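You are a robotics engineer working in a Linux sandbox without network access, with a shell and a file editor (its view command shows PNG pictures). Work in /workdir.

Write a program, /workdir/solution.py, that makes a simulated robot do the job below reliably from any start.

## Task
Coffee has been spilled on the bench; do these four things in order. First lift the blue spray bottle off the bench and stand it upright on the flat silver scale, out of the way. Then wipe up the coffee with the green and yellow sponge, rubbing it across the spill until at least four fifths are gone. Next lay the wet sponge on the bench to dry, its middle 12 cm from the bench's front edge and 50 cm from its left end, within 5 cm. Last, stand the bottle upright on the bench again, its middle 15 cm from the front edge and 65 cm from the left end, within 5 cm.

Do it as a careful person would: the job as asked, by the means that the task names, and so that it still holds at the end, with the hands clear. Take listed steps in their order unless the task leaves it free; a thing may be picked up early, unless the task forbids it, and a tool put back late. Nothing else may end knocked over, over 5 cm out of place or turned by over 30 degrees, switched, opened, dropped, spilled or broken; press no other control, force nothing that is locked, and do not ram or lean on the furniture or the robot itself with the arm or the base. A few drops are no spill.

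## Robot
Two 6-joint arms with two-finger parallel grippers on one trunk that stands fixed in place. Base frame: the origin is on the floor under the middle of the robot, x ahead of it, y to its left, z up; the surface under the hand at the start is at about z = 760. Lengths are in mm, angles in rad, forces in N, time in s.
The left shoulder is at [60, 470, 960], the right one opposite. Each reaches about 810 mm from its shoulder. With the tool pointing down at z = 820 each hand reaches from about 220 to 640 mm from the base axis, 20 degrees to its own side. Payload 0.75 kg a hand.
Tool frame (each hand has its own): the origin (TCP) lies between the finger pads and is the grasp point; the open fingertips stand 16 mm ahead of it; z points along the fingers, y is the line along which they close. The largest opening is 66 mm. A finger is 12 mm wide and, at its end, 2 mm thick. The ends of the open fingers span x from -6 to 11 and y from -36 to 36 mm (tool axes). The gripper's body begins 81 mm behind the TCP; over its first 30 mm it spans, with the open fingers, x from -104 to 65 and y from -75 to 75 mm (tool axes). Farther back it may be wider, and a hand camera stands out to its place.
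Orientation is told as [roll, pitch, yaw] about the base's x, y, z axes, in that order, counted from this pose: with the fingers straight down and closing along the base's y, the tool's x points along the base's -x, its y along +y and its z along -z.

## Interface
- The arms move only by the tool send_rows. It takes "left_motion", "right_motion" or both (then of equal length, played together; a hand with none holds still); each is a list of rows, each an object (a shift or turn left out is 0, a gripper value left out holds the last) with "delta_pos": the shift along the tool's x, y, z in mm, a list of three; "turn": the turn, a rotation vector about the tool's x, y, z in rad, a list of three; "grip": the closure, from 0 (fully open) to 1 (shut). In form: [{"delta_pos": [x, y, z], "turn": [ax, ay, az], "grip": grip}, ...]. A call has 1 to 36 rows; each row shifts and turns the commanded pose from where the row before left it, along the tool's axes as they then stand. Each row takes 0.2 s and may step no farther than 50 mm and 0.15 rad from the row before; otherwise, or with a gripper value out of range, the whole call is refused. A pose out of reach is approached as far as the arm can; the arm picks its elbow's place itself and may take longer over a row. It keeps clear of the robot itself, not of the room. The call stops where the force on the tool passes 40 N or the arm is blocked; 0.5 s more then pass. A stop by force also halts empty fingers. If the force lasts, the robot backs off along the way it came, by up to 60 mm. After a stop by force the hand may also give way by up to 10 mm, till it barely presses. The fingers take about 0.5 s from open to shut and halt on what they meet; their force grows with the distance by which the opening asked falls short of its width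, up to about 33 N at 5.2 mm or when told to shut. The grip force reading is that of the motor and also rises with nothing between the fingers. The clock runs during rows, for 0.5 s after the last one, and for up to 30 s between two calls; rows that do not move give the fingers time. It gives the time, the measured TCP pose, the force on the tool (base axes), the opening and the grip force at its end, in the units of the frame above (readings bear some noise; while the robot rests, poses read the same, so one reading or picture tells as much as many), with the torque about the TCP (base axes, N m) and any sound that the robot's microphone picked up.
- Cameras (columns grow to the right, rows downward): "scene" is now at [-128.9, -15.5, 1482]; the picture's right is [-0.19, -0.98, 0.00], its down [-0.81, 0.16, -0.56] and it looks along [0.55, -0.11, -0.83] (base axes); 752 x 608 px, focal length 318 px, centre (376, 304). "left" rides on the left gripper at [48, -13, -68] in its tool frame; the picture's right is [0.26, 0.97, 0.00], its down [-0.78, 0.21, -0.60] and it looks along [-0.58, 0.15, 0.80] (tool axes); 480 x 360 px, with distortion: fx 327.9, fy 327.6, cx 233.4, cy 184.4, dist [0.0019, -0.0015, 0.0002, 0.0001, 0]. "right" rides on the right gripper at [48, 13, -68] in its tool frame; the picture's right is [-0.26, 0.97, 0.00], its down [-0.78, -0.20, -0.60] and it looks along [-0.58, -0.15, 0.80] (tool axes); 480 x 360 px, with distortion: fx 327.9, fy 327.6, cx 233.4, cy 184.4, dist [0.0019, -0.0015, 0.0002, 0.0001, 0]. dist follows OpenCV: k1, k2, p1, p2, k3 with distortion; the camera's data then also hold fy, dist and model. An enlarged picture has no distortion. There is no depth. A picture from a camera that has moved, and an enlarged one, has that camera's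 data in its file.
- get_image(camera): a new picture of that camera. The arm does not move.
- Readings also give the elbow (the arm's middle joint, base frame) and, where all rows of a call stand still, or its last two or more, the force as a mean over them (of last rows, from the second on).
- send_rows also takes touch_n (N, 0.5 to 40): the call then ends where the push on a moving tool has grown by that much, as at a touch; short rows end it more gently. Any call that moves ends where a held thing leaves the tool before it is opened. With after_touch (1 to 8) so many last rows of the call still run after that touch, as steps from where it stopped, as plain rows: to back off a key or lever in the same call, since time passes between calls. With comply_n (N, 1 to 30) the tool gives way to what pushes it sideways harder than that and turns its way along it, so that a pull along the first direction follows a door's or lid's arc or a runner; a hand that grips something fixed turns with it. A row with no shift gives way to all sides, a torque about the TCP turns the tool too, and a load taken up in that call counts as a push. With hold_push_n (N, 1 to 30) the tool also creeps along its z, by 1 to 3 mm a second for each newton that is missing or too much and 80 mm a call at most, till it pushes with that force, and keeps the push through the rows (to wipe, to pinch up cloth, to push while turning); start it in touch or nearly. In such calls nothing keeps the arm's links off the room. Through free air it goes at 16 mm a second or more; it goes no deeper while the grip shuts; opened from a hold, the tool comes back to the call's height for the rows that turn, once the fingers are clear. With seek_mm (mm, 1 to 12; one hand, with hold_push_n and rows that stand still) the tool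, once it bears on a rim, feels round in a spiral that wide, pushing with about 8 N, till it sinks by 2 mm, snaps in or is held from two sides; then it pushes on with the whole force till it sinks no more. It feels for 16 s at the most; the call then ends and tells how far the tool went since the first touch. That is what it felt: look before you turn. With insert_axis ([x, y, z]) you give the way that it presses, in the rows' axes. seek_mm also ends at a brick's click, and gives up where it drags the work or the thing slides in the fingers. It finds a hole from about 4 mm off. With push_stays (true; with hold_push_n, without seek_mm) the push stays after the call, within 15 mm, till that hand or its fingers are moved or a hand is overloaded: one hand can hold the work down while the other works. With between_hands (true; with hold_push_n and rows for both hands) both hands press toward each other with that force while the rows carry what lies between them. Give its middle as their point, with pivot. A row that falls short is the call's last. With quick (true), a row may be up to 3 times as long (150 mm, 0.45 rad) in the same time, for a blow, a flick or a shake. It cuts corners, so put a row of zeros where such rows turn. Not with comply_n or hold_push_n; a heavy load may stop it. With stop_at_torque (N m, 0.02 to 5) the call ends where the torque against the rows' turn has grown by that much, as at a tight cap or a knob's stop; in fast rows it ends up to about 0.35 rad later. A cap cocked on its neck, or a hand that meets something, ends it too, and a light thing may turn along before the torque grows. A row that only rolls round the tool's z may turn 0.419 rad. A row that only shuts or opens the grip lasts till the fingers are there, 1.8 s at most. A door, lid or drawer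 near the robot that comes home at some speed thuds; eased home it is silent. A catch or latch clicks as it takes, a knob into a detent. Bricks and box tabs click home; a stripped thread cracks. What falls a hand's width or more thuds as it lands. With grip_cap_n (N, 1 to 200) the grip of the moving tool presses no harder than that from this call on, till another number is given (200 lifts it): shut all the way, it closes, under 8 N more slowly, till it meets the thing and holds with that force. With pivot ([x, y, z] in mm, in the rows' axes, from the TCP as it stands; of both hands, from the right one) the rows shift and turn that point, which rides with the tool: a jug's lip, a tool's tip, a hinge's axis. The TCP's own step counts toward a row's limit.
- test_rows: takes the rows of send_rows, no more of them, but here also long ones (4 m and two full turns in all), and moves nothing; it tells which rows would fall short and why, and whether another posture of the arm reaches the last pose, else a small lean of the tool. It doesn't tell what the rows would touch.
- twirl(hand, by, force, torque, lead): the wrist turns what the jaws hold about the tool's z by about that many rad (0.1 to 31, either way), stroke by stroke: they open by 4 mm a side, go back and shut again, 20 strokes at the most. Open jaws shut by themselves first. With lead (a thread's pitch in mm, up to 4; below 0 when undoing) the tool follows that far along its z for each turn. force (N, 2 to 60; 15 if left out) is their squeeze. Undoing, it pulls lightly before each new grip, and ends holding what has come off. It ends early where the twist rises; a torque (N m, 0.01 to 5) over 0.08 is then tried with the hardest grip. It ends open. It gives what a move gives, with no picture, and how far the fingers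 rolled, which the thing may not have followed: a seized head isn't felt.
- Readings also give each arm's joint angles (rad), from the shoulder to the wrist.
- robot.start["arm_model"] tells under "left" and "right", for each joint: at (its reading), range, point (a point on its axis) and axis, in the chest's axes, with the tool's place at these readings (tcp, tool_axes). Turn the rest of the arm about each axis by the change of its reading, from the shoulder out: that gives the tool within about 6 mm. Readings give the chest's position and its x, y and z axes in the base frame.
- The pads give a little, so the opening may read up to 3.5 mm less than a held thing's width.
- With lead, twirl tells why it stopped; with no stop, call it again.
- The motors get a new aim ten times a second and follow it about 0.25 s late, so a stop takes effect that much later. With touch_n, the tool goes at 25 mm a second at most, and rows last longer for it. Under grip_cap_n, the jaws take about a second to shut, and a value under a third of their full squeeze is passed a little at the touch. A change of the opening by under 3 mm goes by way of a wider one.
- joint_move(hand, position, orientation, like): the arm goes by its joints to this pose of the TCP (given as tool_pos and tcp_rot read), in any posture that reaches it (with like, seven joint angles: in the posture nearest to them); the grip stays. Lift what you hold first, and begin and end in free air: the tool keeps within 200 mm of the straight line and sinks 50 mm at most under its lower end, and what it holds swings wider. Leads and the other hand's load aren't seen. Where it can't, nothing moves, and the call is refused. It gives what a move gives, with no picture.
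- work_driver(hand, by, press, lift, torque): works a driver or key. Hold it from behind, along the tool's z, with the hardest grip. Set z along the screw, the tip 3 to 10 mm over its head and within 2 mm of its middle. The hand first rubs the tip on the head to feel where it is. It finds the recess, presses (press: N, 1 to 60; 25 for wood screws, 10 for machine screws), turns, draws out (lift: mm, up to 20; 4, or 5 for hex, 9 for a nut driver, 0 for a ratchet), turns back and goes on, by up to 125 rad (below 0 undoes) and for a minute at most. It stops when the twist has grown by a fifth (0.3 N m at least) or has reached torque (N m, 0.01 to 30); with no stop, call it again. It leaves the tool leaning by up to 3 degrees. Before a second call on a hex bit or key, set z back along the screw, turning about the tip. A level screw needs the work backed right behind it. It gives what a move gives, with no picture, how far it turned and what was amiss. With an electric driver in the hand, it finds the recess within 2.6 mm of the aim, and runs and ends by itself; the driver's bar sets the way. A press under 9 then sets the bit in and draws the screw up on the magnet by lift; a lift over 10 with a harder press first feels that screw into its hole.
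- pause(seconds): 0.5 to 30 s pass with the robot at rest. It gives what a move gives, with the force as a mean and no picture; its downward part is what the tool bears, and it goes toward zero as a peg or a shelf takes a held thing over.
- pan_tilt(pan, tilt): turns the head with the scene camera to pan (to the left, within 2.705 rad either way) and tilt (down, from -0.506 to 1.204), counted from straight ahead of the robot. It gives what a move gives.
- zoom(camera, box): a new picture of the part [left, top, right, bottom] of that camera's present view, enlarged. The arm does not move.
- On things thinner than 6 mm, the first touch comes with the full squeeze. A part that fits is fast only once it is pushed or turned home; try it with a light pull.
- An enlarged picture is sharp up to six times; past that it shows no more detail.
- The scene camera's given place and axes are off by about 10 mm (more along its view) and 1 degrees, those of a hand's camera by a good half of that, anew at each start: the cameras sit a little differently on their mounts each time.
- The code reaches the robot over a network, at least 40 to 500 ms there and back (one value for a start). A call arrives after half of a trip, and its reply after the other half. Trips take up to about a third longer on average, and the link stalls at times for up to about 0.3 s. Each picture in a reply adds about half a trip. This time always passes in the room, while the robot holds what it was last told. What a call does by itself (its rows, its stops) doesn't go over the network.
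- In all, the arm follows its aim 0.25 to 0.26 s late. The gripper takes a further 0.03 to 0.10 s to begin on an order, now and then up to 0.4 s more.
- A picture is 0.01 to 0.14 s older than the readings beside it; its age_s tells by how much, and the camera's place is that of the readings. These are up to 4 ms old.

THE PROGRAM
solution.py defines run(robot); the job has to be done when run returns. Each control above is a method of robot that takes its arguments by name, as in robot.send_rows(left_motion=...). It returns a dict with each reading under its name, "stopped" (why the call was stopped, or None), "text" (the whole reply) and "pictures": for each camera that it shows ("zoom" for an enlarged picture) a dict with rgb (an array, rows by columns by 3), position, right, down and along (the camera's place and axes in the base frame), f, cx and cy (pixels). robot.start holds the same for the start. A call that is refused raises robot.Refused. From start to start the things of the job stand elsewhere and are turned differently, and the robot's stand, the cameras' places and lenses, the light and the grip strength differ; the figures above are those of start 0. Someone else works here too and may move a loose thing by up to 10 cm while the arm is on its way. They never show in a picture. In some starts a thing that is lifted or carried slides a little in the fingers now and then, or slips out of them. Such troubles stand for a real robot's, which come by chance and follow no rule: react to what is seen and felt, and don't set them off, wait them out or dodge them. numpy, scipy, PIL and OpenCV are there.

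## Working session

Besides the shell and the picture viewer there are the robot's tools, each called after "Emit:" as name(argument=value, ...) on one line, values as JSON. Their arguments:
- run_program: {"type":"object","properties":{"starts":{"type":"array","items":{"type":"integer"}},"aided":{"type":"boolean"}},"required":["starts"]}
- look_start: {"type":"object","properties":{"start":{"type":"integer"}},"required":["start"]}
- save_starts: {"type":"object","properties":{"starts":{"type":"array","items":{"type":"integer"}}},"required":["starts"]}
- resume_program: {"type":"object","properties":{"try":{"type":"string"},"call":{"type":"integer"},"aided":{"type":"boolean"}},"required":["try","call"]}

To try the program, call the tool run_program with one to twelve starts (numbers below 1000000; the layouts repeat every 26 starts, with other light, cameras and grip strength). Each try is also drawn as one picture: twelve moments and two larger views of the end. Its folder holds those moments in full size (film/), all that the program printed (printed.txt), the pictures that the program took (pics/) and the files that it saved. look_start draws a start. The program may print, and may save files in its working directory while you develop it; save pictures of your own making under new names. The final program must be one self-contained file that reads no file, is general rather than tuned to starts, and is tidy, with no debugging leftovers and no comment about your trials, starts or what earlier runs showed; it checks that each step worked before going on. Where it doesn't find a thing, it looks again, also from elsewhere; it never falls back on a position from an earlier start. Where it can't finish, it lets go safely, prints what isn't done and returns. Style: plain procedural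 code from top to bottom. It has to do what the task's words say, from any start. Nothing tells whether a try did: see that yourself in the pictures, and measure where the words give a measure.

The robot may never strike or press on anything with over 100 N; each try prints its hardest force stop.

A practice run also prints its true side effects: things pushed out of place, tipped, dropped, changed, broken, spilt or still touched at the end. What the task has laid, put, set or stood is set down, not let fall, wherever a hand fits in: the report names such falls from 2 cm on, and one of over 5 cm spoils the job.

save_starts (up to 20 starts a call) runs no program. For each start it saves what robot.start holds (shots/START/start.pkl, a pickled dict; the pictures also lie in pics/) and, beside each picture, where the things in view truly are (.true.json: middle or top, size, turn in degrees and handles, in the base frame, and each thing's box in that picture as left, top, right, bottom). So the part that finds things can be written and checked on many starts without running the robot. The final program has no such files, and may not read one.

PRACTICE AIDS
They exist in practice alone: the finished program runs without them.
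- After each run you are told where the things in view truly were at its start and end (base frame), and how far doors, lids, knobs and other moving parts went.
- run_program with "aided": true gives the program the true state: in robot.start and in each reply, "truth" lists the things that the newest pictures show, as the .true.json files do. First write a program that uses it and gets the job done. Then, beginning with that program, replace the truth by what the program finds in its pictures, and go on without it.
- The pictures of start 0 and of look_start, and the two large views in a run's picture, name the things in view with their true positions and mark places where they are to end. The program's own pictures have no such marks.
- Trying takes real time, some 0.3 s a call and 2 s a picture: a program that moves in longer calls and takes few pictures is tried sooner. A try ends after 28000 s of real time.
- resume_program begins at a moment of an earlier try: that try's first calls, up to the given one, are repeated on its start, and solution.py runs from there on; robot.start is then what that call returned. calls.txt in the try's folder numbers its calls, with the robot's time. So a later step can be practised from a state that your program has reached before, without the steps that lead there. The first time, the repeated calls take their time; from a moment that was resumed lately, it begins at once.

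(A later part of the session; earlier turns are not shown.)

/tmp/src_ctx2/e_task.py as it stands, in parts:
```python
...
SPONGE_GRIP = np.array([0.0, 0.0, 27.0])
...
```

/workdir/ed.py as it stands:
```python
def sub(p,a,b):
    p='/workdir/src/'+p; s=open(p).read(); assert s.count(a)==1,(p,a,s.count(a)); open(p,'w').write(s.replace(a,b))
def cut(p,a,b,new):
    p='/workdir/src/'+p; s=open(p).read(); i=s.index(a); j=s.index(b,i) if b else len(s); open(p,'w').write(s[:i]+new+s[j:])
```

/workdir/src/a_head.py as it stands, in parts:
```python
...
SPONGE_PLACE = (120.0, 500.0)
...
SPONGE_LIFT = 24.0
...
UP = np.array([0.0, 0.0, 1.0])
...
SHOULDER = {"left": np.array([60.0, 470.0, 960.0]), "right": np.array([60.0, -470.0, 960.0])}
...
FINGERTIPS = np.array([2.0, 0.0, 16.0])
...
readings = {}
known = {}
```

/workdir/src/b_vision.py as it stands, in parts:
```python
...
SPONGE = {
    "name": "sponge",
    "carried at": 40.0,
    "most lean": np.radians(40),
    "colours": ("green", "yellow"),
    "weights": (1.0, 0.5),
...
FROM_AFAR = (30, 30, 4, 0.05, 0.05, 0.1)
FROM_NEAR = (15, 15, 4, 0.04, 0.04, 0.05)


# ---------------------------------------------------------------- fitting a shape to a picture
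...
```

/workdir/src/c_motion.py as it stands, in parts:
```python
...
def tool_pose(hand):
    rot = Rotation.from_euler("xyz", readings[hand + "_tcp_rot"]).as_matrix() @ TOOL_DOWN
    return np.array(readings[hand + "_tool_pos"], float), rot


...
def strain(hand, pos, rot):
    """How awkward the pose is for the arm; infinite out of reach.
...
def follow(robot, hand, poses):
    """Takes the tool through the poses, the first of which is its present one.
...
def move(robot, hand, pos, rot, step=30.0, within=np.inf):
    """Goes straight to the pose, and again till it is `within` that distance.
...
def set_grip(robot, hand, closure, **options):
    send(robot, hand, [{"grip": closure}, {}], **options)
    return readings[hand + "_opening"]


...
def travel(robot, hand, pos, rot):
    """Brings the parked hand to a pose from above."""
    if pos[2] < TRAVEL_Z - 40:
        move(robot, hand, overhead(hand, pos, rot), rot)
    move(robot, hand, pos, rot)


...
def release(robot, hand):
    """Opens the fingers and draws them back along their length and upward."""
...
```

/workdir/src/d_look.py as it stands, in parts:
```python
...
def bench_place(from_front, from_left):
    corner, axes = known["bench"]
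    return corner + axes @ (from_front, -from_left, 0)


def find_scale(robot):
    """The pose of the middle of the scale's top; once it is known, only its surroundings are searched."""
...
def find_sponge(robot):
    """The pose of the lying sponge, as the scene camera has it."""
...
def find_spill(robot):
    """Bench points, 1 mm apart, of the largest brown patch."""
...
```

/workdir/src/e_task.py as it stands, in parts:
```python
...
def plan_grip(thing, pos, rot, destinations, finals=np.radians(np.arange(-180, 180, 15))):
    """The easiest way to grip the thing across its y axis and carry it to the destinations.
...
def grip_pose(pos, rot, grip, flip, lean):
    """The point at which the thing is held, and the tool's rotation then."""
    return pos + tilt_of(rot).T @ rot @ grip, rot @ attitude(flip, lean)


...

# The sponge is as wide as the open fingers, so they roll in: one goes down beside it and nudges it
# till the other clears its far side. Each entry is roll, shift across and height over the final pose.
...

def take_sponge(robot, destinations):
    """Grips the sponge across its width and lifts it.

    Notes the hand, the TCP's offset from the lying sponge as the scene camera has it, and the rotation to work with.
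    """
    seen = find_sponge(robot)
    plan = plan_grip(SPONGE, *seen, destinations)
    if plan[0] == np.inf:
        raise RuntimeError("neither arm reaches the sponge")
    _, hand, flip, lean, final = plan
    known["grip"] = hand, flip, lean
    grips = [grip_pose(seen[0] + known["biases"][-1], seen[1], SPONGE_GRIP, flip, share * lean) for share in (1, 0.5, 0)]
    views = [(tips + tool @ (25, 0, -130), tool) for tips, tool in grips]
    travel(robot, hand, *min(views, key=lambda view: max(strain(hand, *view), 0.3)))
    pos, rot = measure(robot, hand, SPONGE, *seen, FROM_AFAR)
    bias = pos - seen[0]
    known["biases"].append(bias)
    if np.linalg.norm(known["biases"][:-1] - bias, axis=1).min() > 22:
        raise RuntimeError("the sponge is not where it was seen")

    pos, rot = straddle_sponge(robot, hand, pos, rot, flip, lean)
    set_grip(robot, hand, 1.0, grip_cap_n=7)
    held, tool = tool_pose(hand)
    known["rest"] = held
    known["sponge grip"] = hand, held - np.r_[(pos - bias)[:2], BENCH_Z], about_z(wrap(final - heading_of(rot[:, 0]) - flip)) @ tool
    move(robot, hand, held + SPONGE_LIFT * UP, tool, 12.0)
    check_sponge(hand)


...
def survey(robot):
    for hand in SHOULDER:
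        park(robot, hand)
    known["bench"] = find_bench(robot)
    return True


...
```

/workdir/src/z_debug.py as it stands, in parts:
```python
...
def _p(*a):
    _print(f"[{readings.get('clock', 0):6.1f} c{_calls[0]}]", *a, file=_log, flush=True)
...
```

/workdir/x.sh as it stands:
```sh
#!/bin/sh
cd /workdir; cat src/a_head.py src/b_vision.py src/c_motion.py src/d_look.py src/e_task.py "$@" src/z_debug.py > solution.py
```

Emit:
run_program(starts=[1,0,19], aided=true)

```text
start 1: the program ran to its end; ended at 48 s after 21 calls; force stops 0; side effects: sponge is still touched; sponge was laid on the spill, not wiped over it; picture: runs/023_start1/film.png
truly, at the start (base frame, mm): glass cleaner bottle middle [422.0, -81.0, 872.0], turned -65.0 degrees; flat digital scale pan top [378.0, -300.0, 778.0], turned -90.0 degrees; bench sponge middle [394.0, 132.0, 776.0]; bench front top [410.0, -450.0, 760.0], turned -90.0 degrees; glass cleaner bottle trigger middle [409.0, -54.0, 940.0], turned to -0.0 degrees (shut 0.0, open 20.0); flat digital scale middle [360.0, -300.0, 769.0], turned -90.0 degrees; flat digital scale tare button middle [274.0, -355.0, 779.0], slid to -0.0 (shut 0.0, open 2.0); pen middle [525.0, 0.0, 765.0], turned -94.0 degrees; ink pad middle [528.0, 210.0, 767.0], turned -90.0 degrees; count key middle [625.0, 81.0, 804.0], slid to -0.0 (shut 0.0, open 4.0); undersize washer middle [519.0, -222.0, 765.0], turned -90.0 degrees; black hex nut middle [520.0, -183.0, 767.0], turned -70.0 degrees; measure key middle [625.0, 27.0, 804.0], slid to -0.0 (shut 0.0, open 4.0); blue goods tray middle [540.0, -180.0, 771.0], turned -90.0 degrees; add to lot key middle [625.0, -27.0, 804.0], slid to -0.0 (shut 0.0, open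 4.0); ink pad lid middle [602.0, 210.0, 765.0], turned to 182.0 degrees (shut 0.0, open 182.0)
truly, at the end (base frame, mm): glass cleaner bottle middle [422.0, -81.0, 872.0], turned -65.0 degrees; flat digital scale pan top [378.0, -300.0, 778.0], turned -90.0 degrees; bench sponge middle [378.0, 149.0, 821.0]; bench front top [410.0, -450.0, 760.0], turned -90.0 degrees; ink pad middle [528.0, 210.0, 767.0], turned -90.0 degrees; pen middle [525.0, 0.0, 765.0], turned -94.0 degrees; glass cleaner bottle trigger middle [409.0, -54.0, 940.0], turned to -0.0 degrees (shut 0.0, open 20.0); ink pad lid middle [602.0, 210.0, 765.0], turned to 182.0 degrees (shut 0.0, open 182.0); blue dust cloth middle [350.0, 389.0, 764.0], its own corners [[234.0, 493.0, 764.0], [245.0, 276.0, 763.0], [463.0, 287.0, 767.0], [453.0, 502.0, 765.0]], 100% lying open; count key middle [625.0, 81.0, 804.0], slid to -0.0 (shut 0.0, open 4.0); measure key middle [625.0, 27.0, 804.0], slid to -0.0 (shut 0.0, open 4.0); add to lot key middle [625.0, -27.0, 804.0], slid to -0.0 (shut 0.0, open 4.0); old yellow lot card middle [528.0, 420.0, 760.0], its own corners [[493.0, 485.0, 760.0], [487.0, 358.0, 760.0], [563.0, 354.0, 760.0], [569.0, 481.0, 760.0]], 100% lying open; rig console cord middle [695.0, 221.0, 780.0]; flat digital scale tare button middle [274.0, -355.0, 779.0], slid to -0.0 (shut 0.0, open 2.0); white lot card middle [620.0, 380.0, 760.0], turned -86.0 degrees
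truly, parts that move: glass cleaner bottle trigger turns from 0 (shut) to 20 (open) degrees: -0 at the start, -0 to -0 on the way, -0 at the end; flat digital scale tare button slides from 0 (shut) to 2 (open) mm: -0 at the start, -0 to -0 on the way, -0 at the end; count key slides from 0 (shut) to 4 (open) mm: -0 at the start, -0 to -0 on the way, -0 at the end; measure key slides from 0 (shut) to 4 (open) mm: -0 at the start, -0 to -0 on the way, -0 at the end; add to lot key slides from 0 (shut) to 4 (open) mm: -0 at the start, -0 to -0 on the way, -0 at the end; ink pad lid turns from 0 (shut) to 182 (open) degrees: 182 at the start, 182 to 182 on the way, 182 at the end; main switch turns from -22 (shut) to 22 (open) degrees: 22 at the start, 22 to 22 on the way, 22 at the end; back light switch turns from -22 (shut) to 22 (open) degrees: 22 at the start, 22 to 22 on the way, 22 at the end

start 0: the program ran to its end; ended at 136 s after 84 calls; force stops 0; side effects: sponge was laid on the spill, not wiped over it; picture: runs/023_start0/film.png
truly, at the start (base frame, mm): glass cleaner bottle middle [436.0, -102.0, 872.0], turned 76.0 degrees; flat digital scale pan top [378.0, -300.0, 778.0], turned -90.0 degrees; bench sponge middle [333.0, 193.0, 776.0]; bench front top [410.0, -450.0, 760.0], turned -90.0 degrees; glass cleaner bottle trigger middle [428.0, -132.0, 940.0], turned to -0.0 degrees (shut 0.0, open 20.0); flat digital scale middle [360.0, -300.0, 769.0], turned -90.0 degrees; flat digital scale tare button middle [274.0, -355.0, 779.0], slid to -0.0 (shut 0.0, open 2.0); black hex nut middle [520.0, -183.0, 767.0], turned -70.0 degrees; undersize washer middle [519.0, -222.0, 765.0], turned -90.0 degrees; thin hex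 bolt middle [516.0, -142.0, 768.0], turned -12.0 degrees; blue goods tray middle [540.0, -180.0, 771.0], turned -90.0 degrees; large washer middle [560.0, -220.0, 765.0], turned -90.0 degrees; long hex bolt middle [560.0, -140.0, 769.0], turned 10.0 degrees; clear lot key middle [625.0, -81.0, 804.0], slid to -0.0 (shut 0.0, open 4.0); pen middle [525.0, 0.0, 765.0], turned -94.0 degrees; grey console cable middle [635.0, -235.0, 765.0]
truly, at the end (base frame, mm): glass cleaner bottle middle [436.0, -102.0, 872.0], turned 76.0 degrees; flat digital scale pan top [378.0, -300.0, 778.0], turned -90.0 degrees; bench sponge middle [354.0, 187.0, 776.0]; bench front top [410.0, -450.0, 760.0], turned -90.0 degrees; ink pad middle [528.0, 210.0, 767.0], turned -90.0 degrees; blue dust cloth middle [350.0, 389.0, 764.0], its own corners [[234.0, 493.0, 764.0], [245.0, 276.0, 763.0], [463.0, 287.0, 767.0], [453.0, 502.0, 765.0]], 100% lying open; ink pad lid middle [602.0, 210.0, 765.0], turned to 182.0 degrees (shut 0.0, open 182.0); pen middle [525.0, 0.0, 765.0], turned -94.0 degrees; old yellow lot card middle [528.0, 420.0, 760.0], its own corners [[493.0, 485.0, 760.0], [487.0, 358.0, 760.0], [563.0, 354.0, 760.0], [569.0, 481.0, 760.0]], 100% lying open; count key middle [625.0, 81.0, 804.0], slid to -0.0 (shut 0.0, open 4.0); measure key middle [625.0, 27.0, 804.0], slid to -0.0 (shut 0.0, open 4.0); flat digital scale tare button middle [274.0, -355.0, 779.0], slid to -0.0 (shut 0.0, open 2.0); white lot card middle [620.0, 380.0, 760.0], turned -86.0 degrees; main switch middle [675.0, 84.0, 832.0], turned to 22.0 degrees (shut -22.0, open 22.0); rig console cord middle [695.0, 221.0, 780.0]; glass cleaner bottle trigger middle [428.0, -132.0, 940.0], turned to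 -0.0 degrees (shut 0.0, open 20.0)
truly, parts that move: glass cleaner bottle trigger turns from 0 (shut) to 20 (open) degrees: -0 at the start, -0 to -0 on the way, -0 at the end; flat digital scale tare button slides from 0 (shut) to 2 (open) mm: -0 at the start, -0 to -0 on the way, -0 at the end; clear lot key slides from 0 (shut) to 4 (open) mm: -0 at the start, -0 to -0 on the way, -0 at the end; ink pad lid turns from 0 (shut) to 182 (open) degrees: 182 at the start, 182 to 182 on the way, 182 at the end; count key slides from 0 (shut) to 4 (open) mm: -0 at the start, -0 to -0 on the way, -0 at the end; measure key slides from 0 (shut) to 4 (open) mm: -0 at the start, -0 to -0 on the way, -0 at the end; main switch turns from -22 (shut) to 22 (open) degrees: 22 at the start, 22 to 22 on the way, 22 at the end; add to lot key slides from 0 (shut) to 4 (open) mm: -0 at the start, -0 to -0 on the way, -0 at the end

start 19: the program ran to its end; ended at 74 s after 41 calls; force stops 0; side effects: sponge is still touched; sponge was laid on the spill, not wiped over it; picture: runs/023_start19/film.png
truly, at the start (base frame, mm): glass cleaner bottle middle [477.0, 2.0, 872.0], turned 24.0 degrees; flat digital scale pan top [428.0, -150.0, 778.0], turned -90.0 degrees; bench sponge middle [378.0, 202.0, 776.0]; bench front top [460.0, -300.0, 760.0], turned -90.0 degrees; glass cleaner bottle trigger middle [449.0, -10.0, 940.0], turned to -0.0 degrees (shut 0.0, open 20.0); flat digital scale middle [410.0, -150.0, 769.0], turned -90.0 degrees; flat digital scale tare button middle [324.0, -205.0, 779.0], slid to -0.0 (shut 0.0, open 2.0); undersize washer middle [569.0, -72.0, 765.0], turned -90.0 degrees; black hex nut middle [570.0,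 -33.0, 767.0], turned -70.0 degrees; blue goods tray middle [590.0, -30.0, 771.0], turned -90.0 degrees; large washer middle [610.0, -70.0, 765.0], turned -90.0 degrees; long hex bolt middle [610.0, 10.0, 769.0], turned 10.0 degrees; pen middle [575.0, 150.0, 765.0], turned -94.0 degrees; clear lot key middle [675.0, 69.0, 804.0], slid to -0.0 (shut 0.0, open 4.0); grey console cable middle [685.0, -85.0, 765.0]; add to lot key middle [675.0, 123.0, 804.0], slid to -0.0 (shut 0.0, open 4.0)
truly, at the end (base frame, mm): glass cleaner bottle middle [477.0, 2.0, 872.0], turned 24.0 degrees; flat digital scale pan top [428.0, -150.0, 778.0], turned -90.0 degrees; bench sponge middle [374.0, 204.0, 815.0]; bench front top [460.0, -300.0, 760.0], turned -90.0 degrees; pen middle [575.0, 150.0, 765.0], turned -94.0 degrees; glass cleaner bottle trigger middle [449.0, -10.0, 940.0], turned to -0.0 degrees (shut 0.0, open 20.0); ink pad middle [578.0, 360.0, 767.0], turned -90.0 degrees; measure key middle [675.0, 177.0, 804.0], slid to -0.0 (shut 0.0, open 4.0); count key middle [675.0, 231.0, 804.0], slid to -0.0 (shut 0.0, open 4.0); add to lot key middle [675.0, 123.0, 804.0], slid to -0.0 (shut 0.0, open 4.0); blue goods tray middle [590.0, -30.0, 771.0], turned -90.0 degrees; ink pad lid middle [652.0, 360.0, 765.0], turned to 182.0 degrees (shut 0.0, open 182.0); clear lot key middle [675.0, 69.0, 804.0], slid to -0.0 (shut 0.0, open 4.0); blue dust cloth middle [400.0, 539.0, 764.0], its own corners [[284.0, 643.0, 764.0], [295.0, 426.0, 763.0], [513.0, 437.0, 767.0], [503.0, 652.0, 765.0]], 100% lying open; flat digital scale middle [410.0, -150.0, 769.0], turned -90.0 degrees; field knob middle [739.0, 78.0, 828.0], turned to -35.0 degrees (shut -35.0, open 35.0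)
truly, parts that move: glass cleaner bottle trigger turns from 0 (shut) to 20 (open) degrees: -0 at the start, -0 to -0 on the way, -0 at the end; flat digital scale tare button slides from 0 (shut) to 2 (open) mm: -0 at the start, -0 to -0 on the way, -0 at the end; clear lot key slides from 0 (shut) to 4 (open) mm: -0 at the start, -0 to -0 on the way, -0 at the end; add to lot key slides from 0 (shut) to 4 (open) mm: -0 at the start, -0 to -0 on the way, -0 at the end; count key slides from 0 (shut) to 4 (open) mm: -0 at the start, -0 to -0 on the way, -0 at the end; measure key slides from 0 (shut) to 4 (open) mm: -0 at the start, -0 to -0 on the way, -0 at the end; main switch turns from -22 (shut) to 22 (open) degrees: 22 at the start, 22 to 22 on the way, 22 at the end; back light switch turns from -22 (shut) to 22 (open) degrees: 22 at the start, 22 to 22 on the way, 22 at the end
```

```bash
cd /workdir && for r in runs/023_*; do echo $r; grep "TRIAL\|DOWN\|EDGE\|RAISED\|Error" $r/log.txt | sed 's/ \+/ /g; s/\[ /[/g; s/^\[[^]]*\]//' | cut -c1-200; done
```

```text
runs/023_start0
 TRIAL 0 side 1.0 lean 25 z 762.0 err 0.9 1.2 pushed 17 top 792.0 rel [-0.7 0.6 -0.3] tips [1.6 32.2 22.7 2.2 -33.8 21.6] fit3 q [99. 50.] 
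 DOWN 792.0 rel [-0.5 0.6 -0.4] tips [-1.3 33.4 11.4 -1.2 -32.6 10.3] fit5 q [98. 65.] 
 TRIAL 1 side -1.0 lean 25 z 760.4 err 0.7 -2.1 pushed 16 top 792.0 rel [0.9 -0.6 -5.1] tips [-10.1 33.1 16.2 -4. -32.6 17.4] fit8 q [98. 58.] 
 DOWN 792.0 rel [-0.5 0.4 -0.8] tips [-3.2 33.2 9.4 0.9 -32.7 9.7] fit10 q [98. 60.] 
 TRIAL 2 side 1.0 lean 25 z 762.3 err 1.6 -0.2 pushed 17 top 792.0 rel [-0.6 0.7 -1.5] tips [-0.7 32.1 21.3 1.6 -33.8 20.3] fit13 q [99. 53.] 
 DOWN 792.0 rel [-0.4 0.5 -0.6] tips [-0.6 33.2 11.1 0.6 -32.8 10.1] fit15 q [98. 66.] 
 TRIAL 3 side -1.0 lean 25 z 760.3 err 2.1 -1.4 pushed 14 top 792.0 rel [0.3 -0.3 -3.7] tips [-7. 33.2 16.9 -2.9 -32.6 17.6] fit18 q [98. 62.] 
 DOWN 792.0 rel [-0.6 0.2 -0.2] tips [-1.4 33.1 10. 1.9 -32.8 10.3] fit20 q [98. 60.] 
 TRIAL 4 side 1.0 lean 25 z 762.1 err 1.4 -0.9 pushed 17 top 792.0 rel [-0.8 0.7 -0.9] tips [-0.3 32.2 20.2 1.1 -33.8 19.1] fit23 q [99. 57.] 
 DOWN 792.0 rel [-0.6 0.7 -0.4] tips [-0.6 33.1 9.9 -0. -32.9 8.6] fit25 q [98. 63.] 
 TRIAL 5 side -1.0 lean 25 z 760.5 err 0.9 -1.8 pushed 14 top 792.0 rel [0.7 -0.4 -5.4] tips [-11.5 33.2 16.6 -5.9 -32.5 17.5] fit28 q [98. 59.] 
 DOWN 792.0 rel [-0.3 0.3 -0.8] tips [-5.5 32.8 9.5 -1. -33.1 10.1] fit30 q [98. 61.] 
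runs/023_start1
 TRIAL 0 side -1.0 lean 35 z 763.1 err -3.3 -7.1 pushed 22 top 796.0 rel [-5.9 -5. -0.6] tips [-3.6 -32.9 9.5 -3.8 32.5 18. ] fit3 q [90. 89.] 
 ON EDGE
runs/023_start19
 TRIAL 0 side -1.0 lean 10 z 761.2 err -0.3 -2.8 pushed 18 top 792.0 rel [-0.1 -0.5 -2.1] tips [-2.4 -31.6 15.3 -4.8 34.4 15.7] fit3 q [99. 0.] 
 DOWN 792.0 rel [0.2 -0.2 -1.2] tips [1.6 -32.4 11.9 -1.2 33.5 11.6] fit5 q [99. 21.] 
 TRIAL 1 side 1.0 lean 10 z 763.5 err 1.3 -1.0 pushed 16 top 792.0 rel [0.3 -0.4 -5.3] tips [8.6 -33. 20. 2.4 32.7 19.8] fit8 q [99. 43.] 
 DOWN 794.0 rel [-0.4 -0.4 -0.5] tips [2.1 -33.2 11. -1.4 32.7 11.6] fit10 q [99. 26.] 
 ON EDGE
```

```bash
cd /workdir && python3 - <<'EOF'
from ed import *
cut('e_task.py', '# The sponge is as wide as the open fingers', 'def take_sponge', '''# The sponge is as wide as the open fingers, so they roll in: one goes down beside it and keeps pushing it
# while the other passes its far edge. Each stage is roll, shift across and height over the pose of the grip.
ROLL_IN = ((0.28, 7.5, 43), (0.28, 7.5, 22), (0.22, -4.0, 20), (0.0, -20.0, 9))


def roll_in_pose(tips, tool, side, stage):
    """The tool's pose at or between the stages of rolling in, with the finger on that side (1 or -1) first."""
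    roll, shift, height = (np.interp(stage, range(len(ROLL_IN)), column) for column in np.transpose(ROLL_IN))
    across = side * tool[:, 1]
    rot = Rotation.from_rotvec(roll * np.cross(UP, across)).as_matrix() @ tool
    return tips + shift * across + height * UP - rot @ FINGERTIPS, rot


def straddle_sponge(robot, hand, pos, rot, flip, lean):
    """Brings the open fingers down on both sides of the sponge; gives its pose then."""
    tips, tool = grip_pose(pos, rot, SPONGE_GRIP, flip, lean)
    nearer = np.sign(tool[:, 1] @ (SHOULDER[hand] - tips))
    side = min((nearer, -nearer), key=lambda side: max(strain(hand, *roll_in_pose(tips, tool, side, 1)), 0.3))
    move(robot, hand, *roll_in_pose(tips + 4 * UP, tool, side, 0), 12.0)
    pos, rot = measure(robot, hand, SPONGE, pos, rot, FROM_NEAR)
    tips, tool = grip_pose(pos, rot, SPONGE_GRIP, flip, lean)
    for stage in (0, 1):
        move(robot, hand, *roll_in_pose(tips, tool, side, stage), 5.0, within=2.5)
    follow(robot, hand, [tool_pose(hand)] + [roll_in_pose(tips, tool, side, stage) for stage in np.linspace(1, 3, 25)[1:]])
    pos, rot = measure(robot, hand, SPONGE, pos + ROLL_IN[-1][1] * side * tool[:, 1], rot, NUDGED)
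    tips, tool = grip_pose(pos, rot, SPONGE_GRIP, flip, lean)
    if abs((tips - tool_pose(hand)[0]) @ tool[:, 1]) > 3.5:
        raise RuntimeError("the fingers are not round the sponge")
    move(robot, hand, tips - tool @ FINGERTIPS, tool, 4.0, within=3.0)
    return pos, rot


''')
sub('b_vision.py', 'FROM_NEAR = (15, 15, 4, 0.04, 0.04, 0.05)\n', 'FROM_NEAR = (15, 15, 4, 0.04, 0.04, 0.05)\nNUDGED = (15, 15, 4, 0.04, 0.04, 0.1)\n')
EOF
cat > exp/e11.py <<'EOF'
def tr():
    t = _truth.get("bench sponge"); return np.array(t["centre"]), t["top_z"]
def st(robot, hand):
    robot.get_image(camera=hand); c, top = tr(); return f"z{c[2]:.0f}+{top - c[2]:.0f} op {readings[hand + '_opening']:.0f}"
_m = measure; _notes = []
def measure(robot, hand, thing, pos, rot, spread):
    r = _m(robot, hand, thing, pos, rot, spread)
    if spread is NUDGED:
        tcp, tool = tool_pose(hand); c, top = tr()
        _notes.append(f"passed z{c[2]:.0f}+{top - c[2]:.0f} rel {np.degrees(Rotation.from_matrix(rot.T @ r[1]).as_rotvec())} tips {np.array([((tcp + tool @ (2, s * 33, 16)) - r[0]) @ r[1] for s in (1, -1)]).ravel()}")
    return r
def run(robot):
    readings.update(robot.start); known.update(arms=robot.start["arm_model"], biases=[np.zeros(3)], failed=[])
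    survey(robot); known["scale"] = find_scale(robot)
    seen = find_sponge(robot); spill = find_spill(robot)
    _, hand, flip, lean, final = plan_grip(SPONGE, *seen, [spill.mean(axis=0), bench_place(*SPONGE_PLACE)])
    grips = [grip_pose(seen[0], seen[1], SPONGE_GRIP, flip, share * lean) for share in (1, 0.5, 0)]
    views = [(tips + tool @ (25, 0, -130), tool) for tips, tool in grips]
    view = min(views, key=lambda view: max(strain(hand, *view), 0.3))
    travel(robot, hand, *view)
    pos, rot = measure(robot, hand, SPONGE, *seen, FROM_AFAR)
    home = grip_pose(pos, rot, SPONGE_GRIP, flip, lean); p0, r0 = pos, rot
    for trial in range(8):
        _notes.clear()
        try:
            pos, rot = straddle_sponge(robot, hand, pos, rot, flip, lean)
        except RuntimeError as e:
            _p("TRIAL", trial, "FAILED", e, _notes); return
        _notes.append("down " + st(robot, hand))
        mode = (0, 57, 54, 0)[trial % 4]
        set_grip(robot, hand, 1 - mode / 66, grip_cap_n=7)
        _notes.append(f"grip{mode} " + st(robot, hand))
        held, tool = tool_pose(hand)
        move(robot, hand, held + SPONGE_LIFT * UP, tool, 12.0); _notes.append("up " + st(robot, hand))
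        move(robot, hand, held + SPONGE_LIFT * UP + (0, -50, 0), tool, 25.0)
        move(robot, hand, held - 4 * UP + (0, -50, 0), tool, 6.0)
        for d in ((35, -50, -4), (-35, -50, -4), (30, -60, -4)): move(robot, hand, held + d, tool, 14.0)
        move(robot, hand, held + SPONGE_LIFT * UP + (30, -60, 0), tool, 10.0); _notes.append("wiped " + st(robot, hand))
        back = home[0] - home[1] @ FINGERTIPS
        move(robot, hand, back + SPONGE_LIFT * UP, home[1], 25.0)
        move(robot, hand, back - UP, home[1], 6.0)
        release(robot, hand); _notes.append("left " + st(robot, hand))
        _p("TRIAL", trial, f"lean {np.degrees(lean):.0f}", " | ".join(_notes))
        move(robot, hand, *view)
        pos, rot = measure(robot, hand, SPONGE, p0, r0, FROM_AFAR)
EOF
./x.sh exp/e11.py
cat > tl.sh <<'EOF'
#!/bin/sh
cd /workdir; for r in runs/$1_*; do echo $r; grep "TRIAL\|RAISED\|Error" $r/log.txt | sed 's/ \+/ /g; s/\[ /[/g; s/^\[[^]]*\]//' | cut -c1-260; done
EOF
chmod +x tl.sh
```

```text
(no output)
```

Emit:
run_program(starts=[1,10], aided=true)

```text
start 1: the program ran to its end; ended at 90 s after 52 calls; force stops 0; side effects: sponge is still touched; picture: runs/024_start1/film.png
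truly, at the start (base frame, mm): glass cleaner bottle middle [422.0, -81.0, 872.0], turned -65.0 degrees; flat digital scale pan top [378.0, -300.0, 778.0], turned -90.0 degrees; bench sponge middle [394.0, 132.0, 776.0]; bench front top [410.0, -450.0, 760.0], turned -90.0 degrees; glass cleaner bottle trigger middle [409.0, -54.0, 940.0], turned to -0.0 degrees (shut 0.0, open 20.0); flat digital scale middle [360.0, -300.0, 769.0], turned -90.0 degrees; flat digital scale tare button middle [274.0, -355.0, 779.0], slid to -0.0 (shut 0.0, open 2.0); pen middle [525.0, 0.0, 765.0], turned -94.0 degrees; ink pad middle [528.0, 210.0, 767.0], turned -90.0 degrees; count key middle [625.0, 81.0, 804.0], slid to -0.0 (shut 0.0, open 4.0); undersize washer middle [519.0, -222.0, 765.0], turned -90.0 degrees; black hex nut middle [520.0, -183.0, 767.0], turned -70.0 degrees; measure key middle [625.0, 27.0, 804.0], slid to -0.0 (shut 0.0, open 4.0); blue goods tray middle [540.0, -180.0, 771.0], turned -90.0 degrees; add to lot key middle [625.0, -27.0, 804.0], slid to -0.0 (shut 0.0, open 4.0); ink pad lid middle [602.0, 210.0, 765.0], turned to 182.0 degrees (shut 0.0, open 182.0)
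truly, at the end (base frame, mm): glass cleaner bottle middle [422.0, -81.0, 872.0], turned -65.0 degrees; flat digital scale pan top [378.0, -300.0, 778.0], turned -90.0 degrees; bench sponge middle [371.0, 158.0, 776.0]; bench front top [410.0, -450.0, 760.0], turned -90.0 degrees; ink pad middle [528.0, 210.0, 767.0], turned -90.0 degrees; pen middle [525.0, 0.0, 765.0], turned -94.0 degrees; blue dust cloth middle [350.0, 389.0, 764.0], its own corners [[234.0, 493.0, 764.0], [245.0, 276.0, 763.0], [463.0, 287.0, 767.0], [453.0, 502.0, 765.0]], 100% lying open; ink pad lid middle [602.0, 210.0, 765.0], turned to 182.0 degrees (shut 0.0, open 182.0); count key middle [625.0, 81.0, 804.0], slid to -0.0 (shut 0.0, open 4.0); glass cleaner bottle trigger middle [409.0, -54.0, 940.0], turned to -0.0 degrees (shut 0.0, open 20.0); measure key middle [625.0, 27.0, 804.0], slid to -0.0 (shut 0.0, open 4.0); old yellow lot card middle [528.0, 420.0, 760.0], its own corners [[493.0, 485.0, 760.0], [487.0, 358.0, 760.0], [563.0, 354.0, 760.0], [569.0, 481.0, 760.0]], 100% lying open; add to lot key middle [625.0, -27.0, 804.0], slid to -0.0 (shut 0.0, open 4.0); rig console cord middle [695.0, 221.0, 780.0]; white lot card middle [620.0, 380.0, 760.0], turned -86.0 degrees; flat digital scale tare button middle [274.0, -355.0, 779.0], slid to -0.0 (shut 0.0, open 2.0)
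truly, parts that move: glass cleaner bottle trigger turns from 0 (shut) to 20 (open) degrees: -0 at the start, -0 to -0 on the way, -0 at the end; flat digital scale tare button slides from 0 (shut) to 2 (open) mm: -0 at the start, -0 to -0 on the way, -0 at the end; count key slides from 0 (shut) to 4 (open) mm: -0 at the start, -0 to -0 on the way, -0 at the end; measure key slides from 0 (shut) to 4 (open) mm: -0 at the start, -0 to -0 on the way, -0 at the end; add to lot key slides from 0 (shut) to 4 (open) mm: -0 at the start, -0 to -0 on the way, -0 at the end; ink pad lid turns from 0 (shut) to 182 (open) degrees: 182 at the start, 182 to 182 on the way, 182 at the end; main switch turns from -22 (shut) to 22 (open) degrees: 22 at the start, 22 to 22 on the way, 22 at the end; back light switch turns from -22 (shut) to 22 (open) degrees: 22 at the start, 22 to 22 on the way, 22 at the end
CRASH

start 10: the program ran to its end; ended at 144 s after 77 calls; force stops 0; side effects: pen was pushed out of place; sponge is still touched; picture: runs/024_start10/film.png
truly, at the start (base frame, mm): glass cleaner bottle middle [479.0, 15.0, 872.0], turned -6.0 degrees; flat digital scale pan top [428.0, -150.0, 778.0], turned -90.0 degrees; bench sponge middle [493.0, 204.0, 776.0]; bench front top [460.0, -300.0, 760.0], turned -90.0 degrees; glass cleaner bottle trigger middle [448.0, 18.0, 940.0], turned to -0.0 degrees (shut 0.0, open 20.0); flat digital scale middle [410.0, -150.0, 769.0], turned -90.0 degrees; flat digital scale tare button middle [324.0, -205.0, 779.0], slid to -0.0 (shut 0.0, open 2.0); undersize washer middle [569.0, -72.0, 765.0], turned -90.0 degrees; black hex nut middle [570.0, -33.0, 767.0], turned -70.0 degrees; thin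 hex bolt middle [566.0, 8.0, 768.0], turned -12.0 degrees; blue goods tray middle [590.0, -30.0, 771.0], turned -90.0 degrees; large washer middle [610.0, -70.0, 765.0], turned -90.0 degrees; long hex bolt middle [610.0, 10.0, 769.0], turned 10.0 degrees; pen middle [575.0, 150.0, 765.0], turned -94.0 degrees; clear lot key middle [675.0, 69.0, 804.0], slid to -0.0 (shut 0.0, open 4.0); grey console cable middle [685.0, -84.0, 765.0]
truly, at the end (base frame, mm): glass cleaner bottle middle [479.0, 15.0, 872.0], turned -6.0 degrees; flat digital scale pan top [428.0, -150.0, 778.0], turned -90.0 degrees; bench sponge middle [517.0, 175.0, 776.0]; bench front top [460.0, -300.0, 760.0], turned -90.0 degrees; pen middle [606.0, 150.0, 765.0], turned -80.0 degrees; add to lot key middle [675.0, 123.0, 804.0], slid to -0.0 (shut 0.0, open 4.0); clear lot key middle [675.0, 69.0, 804.0], slid to -0.0 (shut 0.0, open 4.0); ink pad middle [578.0, 360.0, 767.0], turned -90.0 degrees; blue goods tray middle [590.0, -30.0, 771.0], turned -90.0 degrees; ink pad lid middle [652.0, 360.0, 765.0], turned to 182.0 degrees (shut 0.0, open 182.0); glass cleaner bottle trigger middle [448.0, 18.0, 940.0], turned to -0.0 degrees (shut 0.0, open 20.0); field knob middle [739.0, 78.0, 828.0], turned to -35.0 degrees (shut -35.0, open 35.0); grey console cable middle [685.0, -84.0, 765.0]; flat digital scale middle [410.0, -150.0, 769.0], turned -90.0 degrees; rig console plug middle [800.0, 420.0, 812.0], turned -90.0 degrees; blue dust cloth middle [400.0, 539.0, 764.0], its own corners [[284.0, 643.0, 764.0], [295.0, 426.0, 763.0], [513.0, 437.0, 767.0], [503.0, 652.0, 765.0]], 100% lying open
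truly, parts that move: glass cleaner bottle trigger turns from 0 (shut) to 20 (open) degrees: -0 at the start, -0 to -0 on the way, -0 at the end; flat digital scale tare button slides from 0 (shut) to 2 (open) mm: -0 at the start, -0 to -0 on the way, -0 at the end; clear lot key slides from 0 (shut) to 4 (open) mm: -0 at the start, -0 to -0 on the way, -0 at the end; count key slides from 0 (shut) to 4 (open) mm: -0 at the start, -0 to -0 on the way, -0 at the end; measure key slides from 0 (shut) to 4 (open) mm: -0 at the start, -0 to -0 on the way, -0 at the end; add to lot key slides from 0 (shut) to 4 (open) mm: -0 at the start, -0 to -0 on the way, -0 at the end; main switch turns from -22 (shut) to 22 (open) degrees: 22 at the start, 22 to 22 on the way, 22 at the end; back light switch turns from -22 (shut) to 22 (open) degrees: 22 at the start, 22 to 22 on the way, 22 at the end
CRASH
```

```bash
cd /workdir && ./tl.sh 024
```

```text
runs/024_start1
 TRIAL 0 lean 35 passed z778+18 rel [-1.3 -1.5 -3.1] tips [0.8 -35.4 12.8 -2.7 30.4 15.2] | down z777+16 op 66 | grip0 z777+17 op 52 | up z800+18 op 52 | wiped z793+17 op 52 | left z776+16 op 66
 send RAISED RuntimeError('the left arm was stopped: stopped in row 2 (left hand): the held thing left the tool; the commanded pose is now the measured one') 
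 set_grip RAISED RuntimeError('the left arm was stopped: stopped in row 2 (left hand): the held thing left the tool; the commanded pose is now the measured one') 
 raise RuntimeError(f"the {hand} arm was stopped: {readings['stopped']}")
RuntimeError: the left arm was stopped: stopped in row 2 (left hand): the held thing left the tool; the commanded pose is now the measured one
runs/024_start10
 TRIAL 0 lean 0 passed z776+16 rel [0.2 0.1 2.4] tips [-1.8 32.4 17.7 -4.5 -33.5 17.5] | down z776+16 op 66 | grip0 z776+16 op 51 | up z792+17 op 46 | wiped z783+18 op 46 | left z776+16 op 66
 TRIAL 1 lean 0 passed z776+16 rel [0.2 0.2 2.4] tips [-1.9 32.2 18.5 -4.5 -33.8 19.1] | down z776+16 op 66 | grip57 z776+16 op 57 | up z793+16 op 60 | wiped z791+16 op 58 | left z776+16 op 66
 send RAISED RuntimeError('the left arm was stopped: stopped in row 2 (left hand): the held thing left the tool; the commanded pose is now the measured one') 
 set_grip RAISED RuntimeError('the left arm was stopped: stopped in row 2 (left hand): the held thing left the tool; the commanded pose is now the measured one') 
 raise RuntimeError(f"the {hand} arm was stopped: {readings['stopped']}")
RuntimeError: the left arm was stopped: stopped in row 2 (left hand): the held thing left the tool; the commanded pose is now the measured one
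```

```bash
cd /workdir && python3 - <<'EOF'
s = open('exp/e11.py').read()
a = s.index("        mode = (0, 57"); b = s.index("        back = home[0]")
s = s[:a] + '''        set_grip(robot, hand, 1.0, grip_cap_n=7)
        held, tool = tool_pose(hand)
        move(robot, hand, held + SPONGE_LIFT * UP, tool, 12.0); _notes.append("up " + st(robot, hand))
''' + s[b:]
open('exp/e11.py', 'w').write(s)
EOF
./x.sh exp/e11.py
```

```text
(no output)
```

Emit:
run_program(starts=[1,19,12], aided=true)

```text
start 1: the program ran to its end; ended at 140 s after 87 calls; force stops 0; side effects: sponge was laid on the spill, not wiped over it; picture: runs/025_start1/film.png
truly, at the start (base frame, mm): glass cleaner bottle middle [422.0, -81.0, 872.0], turned -65.0 degrees; flat digital scale pan top [378.0, -300.0, 778.0], turned -90.0 degrees; bench sponge middle [394.0, 132.0, 776.0]; bench front top [410.0, -450.0, 760.0], turned -90.0 degrees; glass cleaner bottle trigger middle [409.0, -54.0, 940.0], turned to -0.0 degrees (shut 0.0, open 20.0); flat digital scale middle [360.0, -300.0, 769.0], turned -90.0 degrees; flat digital scale tare button middle [274.0, -355.0, 779.0], slid to -0.0 (shut 0.0, open 2.0); pen middle [525.0, 0.0, 765.0], turned -94.0 degrees; ink pad middle [528.0, 210.0, 767.0], turned -90.0 degrees; count key middle [625.0, 81.0, 804.0], slid to -0.0 (shut 0.0, open 4.0); undersize washer middle [519.0, -222.0, 765.0], turned -90.0 degrees; black hex nut middle [520.0, -183.0, 767.0], turned -70.0 degrees; measure key middle [625.0, 27.0, 804.0], slid to -0.0 (shut 0.0, open 4.0); blue goods tray middle [540.0, -180.0, 771.0], turned -90.0 degrees; add to lot key middle [625.0, -27.0, 804.0], slid to -0.0 (shut 0.0, open 4.0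); ink pad lid middle [602.0, 210.0, 765.0], turned to 182.0 degrees (shut 0.0, open 182.0)
truly, at the end (base frame, mm): glass cleaner bottle middle [422.0, -81.0, 872.0], turned -65.0 degrees; flat digital scale pan top [378.0, -300.0, 778.0], turned -90.0 degrees; bench sponge middle [369.0, 163.0, 793.0]; bench front top [410.0, -450.0, 760.0], turned -90.0 degrees; pen middle [525.0, 0.0, 765.0], turned -94.0 degrees; ink pad lid middle [602.0, 210.0, 765.0], turned to 182.0 degrees (shut 0.0, open 182.0); blue dust cloth middle [350.0, 389.0, 764.0], its own corners [[234.0, 493.0, 764.0], [245.0, 276.0, 763.0], [463.0, 287.0, 767.0], [453.0, 502.0, 765.0]], 100% lying open; count key middle [625.0, 81.0, 804.0], slid to -0.0 (shut 0.0, open 4.0); glass cleaner bottle trigger middle [409.0, -54.0, 940.0], turned to -0.0 degrees (shut 0.0, open 20.0); measure key middle [625.0, 27.0, 804.0], slid to -0.0 (shut 0.0, open 4.0); old yellow lot card middle [528.0, 420.0, 760.0], its own corners [[493.0, 485.0, 760.0], [487.0, 358.0, 760.0], [563.0, 354.0, 760.0], [569.0, 481.0, 760.0]], 100% lying open; add to lot key middle [625.0, -27.0, 804.0], slid to -0.0 (shut 0.0, open 4.0); rig console cord middle [695.0, 221.0, 780.0]; white lot card middle [620.0, 380.0, 760.0], turned -86.0 degrees; flat digital scale tare button middle [274.0, -355.0, 779.0], slid to -0.0 (shut 0.0, open 2.0); flat digital scale middle [360.0, -300.0, 769.0], turned -90.0 degrees
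truly, parts that move: glass cleaner bottle trigger turns from 0 (shut) to 20 (open) degrees: -0 at the start, -0 to -0 on the way, -0 at the end; flat digital scale tare button slides from 0 (shut) to 2 (open) mm: -0 at the start, -0 to -0 on the way, -0 at the end; count key slides from 0 (shut) to 4 (open) mm: -0 at the start, -0 to -0 on the way, -0 at the end; measure key slides from 0 (shut) to 4 (open) mm: -0 at the start, -0 to -0 on the way, -0 at the end; add to lot key slides from 0 (shut) to 4 (open) mm: -0 at the start, -0 to -0 on the way, -0 at the end; ink pad lid turns from 0 (shut) to 182 (open) degrees: 182 at the start, 182 to 182 on the way, 182 at the end; main switch turns from -22 (shut) to 22 (open) degrees: 22 at the start, 22 to 22 on the way, 22 at the end; back light switch turns from -22 (shut) to 22 (open) degrees: 22 at the start, 22 to 22 on the way, 22 at the end

start 19: the program ran to its end; ended at 182 s after 117 calls; force stops 0; side effects: sponge is still touched; picture: runs/025_start19/film.png
truly, at the start (base frame, mm): glass cleaner bottle middle [477.0, 2.0, 872.0], turned 24.0 degrees; flat digital scale pan top [428.0, -150.0, 778.0], turned -90.0 degrees; bench sponge middle [378.0, 202.0, 776.0]; bench front top [460.0, -300.0, 760.0], turned -90.0 degrees; glass cleaner bottle trigger middle [449.0, -10.0, 940.0], turned to -0.0 degrees (shut 0.0, open 20.0); flat digital scale middle [410.0, -150.0, 769.0], turned -90.0 degrees; flat digital scale tare button middle [324.0, -205.0, 779.0], slid to -0.0 (shut 0.0, open 2.0); undersize washer middle [569.0, -72.0, 765.0], turned -90.0 degrees; black hex nut middle [570.0, -33.0, 767.0], turned -70.0 degrees; blue goods tray middle [590.0, -30.0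, 771.0], turned -90.0 degrees; large washer middle [610.0, -70.0, 765.0], turned -90.0 degrees; long hex bolt middle [610.0, 10.0, 769.0], turned 10.0 degrees; pen middle [575.0, 150.0, 765.0], turned -94.0 degrees; clear lot key middle [675.0, 69.0, 804.0], slid to -0.0 (shut 0.0, open 4.0); grey console cable middle [685.0, -85.0, 765.0]; add to lot key middle [675.0, 123.0, 804.0], slid to -0.0 (shut 0.0, open 4.0)
truly, at the end (base frame, mm): glass cleaner bottle middle [477.0, 2.0, 872.0], turned 24.0 degrees; flat digital scale pan top [428.0, -150.0, 778.0], turned -90.0 degrees; bench sponge middle [379.0, 220.0, 780.0]; bench front top [460.0, -300.0, 760.0], turned -90.0 degrees; pen middle [575.0, 150.0, 765.0], turned -94.0 degrees; ink pad middle [578.0, 360.0, 767.0], turned -90.0 degrees; glass cleaner bottle trigger middle [449.0, -10.0, 940.0], turned to -0.0 degrees (shut 0.0, open 20.0); count key middle [675.0, 231.0, 804.0], slid to -0.0 (shut 0.0, open 4.0); measure key middle [675.0, 177.0, 804.0], slid to -0.0 (shut 0.0, open 4.0); ink pad lid middle [652.0, 360.0, 765.0], turned to 182.0 degrees (shut 0.0, open 182.0); add to lot key middle [675.0, 123.0, 804.0], slid to -0.0 (shut 0.0, open 4.0); blue dust cloth middle [400.0, 539.0, 764.0], its own corners [[284.0, 643.0, 764.0], [295.0, 426.0, 763.0], [513.0, 437.0, 767.0], [503.0, 652.0, 765.0]], 100% lying open; blue goods tray middle [590.0, -30.0, 771.0], turned -90.0 degrees; clear lot key middle [675.0, 69.0, 804.0], slid to -0.0 (shut 0.0, open 4.0); flat digital scale middle [410.0, -150.0, 769.0], turned -90.0 degrees; field knob middle [739.0, 78.0, 828.0], turned to -35.0 degrees (shut -35.0, open 35.0)
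truly, parts that move: glass cleaner bottle trigger turns from 0 (shut) to 20 (open) degrees: -0 at the start, -0 to -0 on the way, -0 at the end; flat digital scale tare button slides from 0 (shut) to 2 (open) mm: -0 at the start, -0 to -0 on the way, -0 at the end; clear lot key slides from 0 (shut) to 4 (open) mm: -0 at the start, -0 to -0 on the way, -0 at the end; add to lot key slides from 0 (shut) to 4 (open) mm: -0 at the start, -0 to -0 on the way, -0 at the end; count key slides from 0 (shut) to 4 (open) mm: -0 at the start, -0 to -0 on the way, -0 at the end; measure key slides from 0 (shut) to 4 (open) mm: -0 at the start, -0 to -0 on the way, -0 at the end; main switch turns from -22 (shut) to 22 (open) degrees: 22 at the start, 22 to 22 on the way, 22 at the end; back light switch turns from -22 (shut) to 22 (open) degrees: 22 at the start, 22 to 22 on the way, 22 at the end

start 12: the program ran to its end; ended at 180 s after 94 calls; force stops 0; side effects: sponge is still touched; picture: runs/025_start12/film.png
truly, at the start (base frame, mm): glass cleaner bottle middle [408.0, -126.0, 872.0], turned 93.0 degrees; flat digital scale pan top [378.0, -300.0, 778.0], turned -90.0 degrees; bench sponge middle [398.0, 77.0, 776.0]; bench front top [410.0, -450.0, 760.0], turned -90.0 degrees; glass cleaner bottle trigger middle [410.0, -156.0, 940.0], turned to -0.0 degrees (shut 0.0, open 20.0); flat digital scale middle [360.0, -300.0, 769.0], turned -90.0 degrees; pen middle [525.0, 0.0, 765.0], turned -94.0 degrees; green pass tray middle [594.0, -435.0, 774.0], turned -90.0 degrees; undersize washer middle [519.0, -222.0, 765.0], turned -90.0 degrees; flat digital scale tare button middle [274.0, -355.0, 779.0], slid to -0.0 (shut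 0.0, open 2.0); hex nut middle [702.0, -361.0, 823.0], turned -78.0 degrees; ink pad middle [528.0, 210.0, 767.0], turned -90.0 degrees; red reject tray middle [594.0, -512.0, 774.0], turned -90.0 degrees; long hex bolt middle [715.0, -350.0, 825.0], turned 6.0 degrees; small washer middle [715.0, -381.0, 821.0], turned -90.0 degrees; black hex nut middle [520.0, -183.0, 767.0], turned -70.0 degrees
truly, at the end (base frame, mm): glass cleaner bottle middle [408.0, -126.0, 872.0], turned 93.0 degrees; flat digital scale pan top [378.0, -300.0, 778.0], turned -90.0 degrees; bench sponge middle [325.0, 63.0, 840.0]; bench front top [410.0, -450.0, 760.0], turned -90.0 degrees; glass cleaner bottle trigger middle [410.0, -156.0, 940.0], turned to -0.0 degrees (shut 0.0, open 20.0); pen middle [525.0, 0.0, 765.0], turned -94.0 degrees; ink pad middle [528.0, 210.0, 767.0], turned -90.0 degrees; count key middle [625.0, 81.0, 804.0], slid to -0.0 (shut 0.0, open 4.0); flat digital scale tare button middle [274.0, -355.0, 779.0], slid to -0.0 (shut 0.0, open 2.0); measure key middle [625.0, 27.0, 804.0], slid to -0.0 (shut 0.0, open 4.0); add to lot key middle [625.0, -27.0, 804.0], slid to -0.0 (shut 0.0, open 4.0); ink pad lid middle [602.0, 210.0, 765.0], turned to 182.0 degrees (shut 0.0, open 182.0); blue dust cloth middle [350.0, 389.0, 764.0], its own corners [[234.0, 493.0, 764.0], [245.0, 276.0, 763.0], [463.0, 287.0, 767.0], [453.0, 502.0, 765.0]], 100% lying open; blue goods tray middle [540.0, -180.0, 771.0], turned -90.0 degrees; clear lot key middle [625.0, -81.0, 804.0], slid to -0.0 (shut 0.0, open 4.0); flat digital scale middle [360.0, -300.0, 769.0], turned -90.0 degrees
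truly, parts that move: glass cleaner bottle trigger turns from 0 (shut) to 20 (open) degrees: -0 at the start, -0 to -0 on the way, -0 at the end; flat digital scale tare button slides from 0 (shut) to 2 (open) mm: -0 at the start, -0 to -0 on the way, -0 at the end; count key slides from 0 (shut) to 4 (open) mm: -0 at the start, -0 to -0 on the way, -0 at the end; measure key slides from 0 (shut) to 4 (open) mm: -0 at the start, -0 to -0 on the way, -0 at the end; add to lot key slides from 0 (shut) to 4 (open) mm: -0 at the start, -0 to -0 on the way, -0 at the end; main switch turns from -22 (shut) to 22 (open) degrees: 22 at the start, 22 to 22 on the way, 22 at the end; ink pad lid turns from 0 (shut) to 182 (open) degrees: 182 at the start, 182 to 182 on the way, 182 at the end; clear lot key slides from 0 (shut) to 4 (open) mm: -0 at the start, -0 to -0 on the way, -0 at the end
CRASH
```

```bash
cd /workdir && ./tl.sh 025
```

```text
runs/025_start1
 TRIAL 0 lean 35 passed z777+16 rel [-0.8 -1.2 -1.1] tips [-1.8 -34.6 13.7 -2.6 31.4 15.8] | down z776+16 op 66 | up z797+16 op 51 | left z801+21 op 66
 TRIAL 1 lean 35 passed z777+16 rel [0.1 -1.4 0.8] tips [3.8 -34.4 30.1 4.7 31.6 30.2] | down z776+16 op 66 | up z791+16 op 51 | left z776+16 op 66
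 TRIAL 2 lean 35 passed z777+19 rel [-0.8 -0.8 -0.7] tips [1.2 -33.1 19.9 0.5 32.9 20.6] | down z776+16 op 66 | up z793+17 op 51 | left z776+16 op 66
 measure RAISED RuntimeError('the sponge is not where it was seen') fit12 q [50. 56.] 
 TRIAL 3 FAILED the sponge is not where it was seen []
runs/025_start12
 TRIAL 0 lean 25 passed z776+16 rel [-0.5 0.6 5.7] tips [-2.7 32. 19.9 -8.8 -33.7 19.4] | down z776+16 op 66 | up z791+17 op 52 | left z776+16 op 66
 TRIAL 1 lean 25 passed z776+16 rel [-0.4 0.5 5.4] tips [-1.2 32. 21.8 -7.4 -33.7 21.9] | down z776+16 op 66 | up z793+16 op 52 | left z776+16 op 66
 TRIAL 2 lean 25 passed z776+16 rel [-0.4 0.6 4.9] tips [-2.2 32.3 20. -7.5 -33.4 19.4] | down z776+16 op 66 | up z790+17 op 51 | left z776+16 op 66
 TRIAL 3 lean 25 passed z776+16 rel [-0.5 0.6 5.1] tips [-1.5 32.3 19.5 -6.9 -33.5 18.9] | down z776+16 op 66 | up z791+17 op 52 | left z808+24 op 66
 measure RAISED RuntimeError('the sponge is not where it was seen') fit13 q [100. 33.] 
 raise RuntimeError(f"the {thing['name']} is not where it was seen")
RuntimeError: the sponge is not where it was seen
runs/025_start19
 TRIAL 0 lean 10 passed z776+16 rel [-0. 0. 0.9] tips [-1.2 -32.4 17.2 -0.3 33.6 17.9] | down z776+16 op 66 | up z796+16 op 51 | left z776+16 op 66
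 TRIAL 1 lean 10 passed z776+16 rel [-0. -0.2 -1.6] tips [-1.3 -32.1 15.9 -3.2 33.9 15.9] | down z776+16 op 66 | up z795+17 op 49 | left z776+16 op 66
 TRIAL 2 lean 10 passed z776+16 rel [0. -0.1 0.1] tips [-2. -32.6 14.6 -1.8 33.4 14.9] | down z776+16 op 66 | up z794+17 op 48 | left z776+16 op 66
 TRIAL 3 lean 10 passed z776+16 rel [-0.1 -0.4 -3.7] tips [-2.8 -32.2 15.9 -7.1 33.6 16.4] | down z776+16 op 66 | up z795+17 op 47 | left z776+16 op 66
 TRIAL 4 lean 10 passed z776+16 rel [-0.1 -0.3 -2. ] tips [-2. -31.9 16. -4.5 34. 16.6] | down z776+16 op 66 | up z795+17 op 49 | left z804+27 op 66
 TRIAL 5 FAILED the fingers are not round the sponge ['passed z780+20 rel [-0.1 -0.1 0.7] tips [-18.7 -36.6 21.5 -17.4 29.4 22.2]']
```

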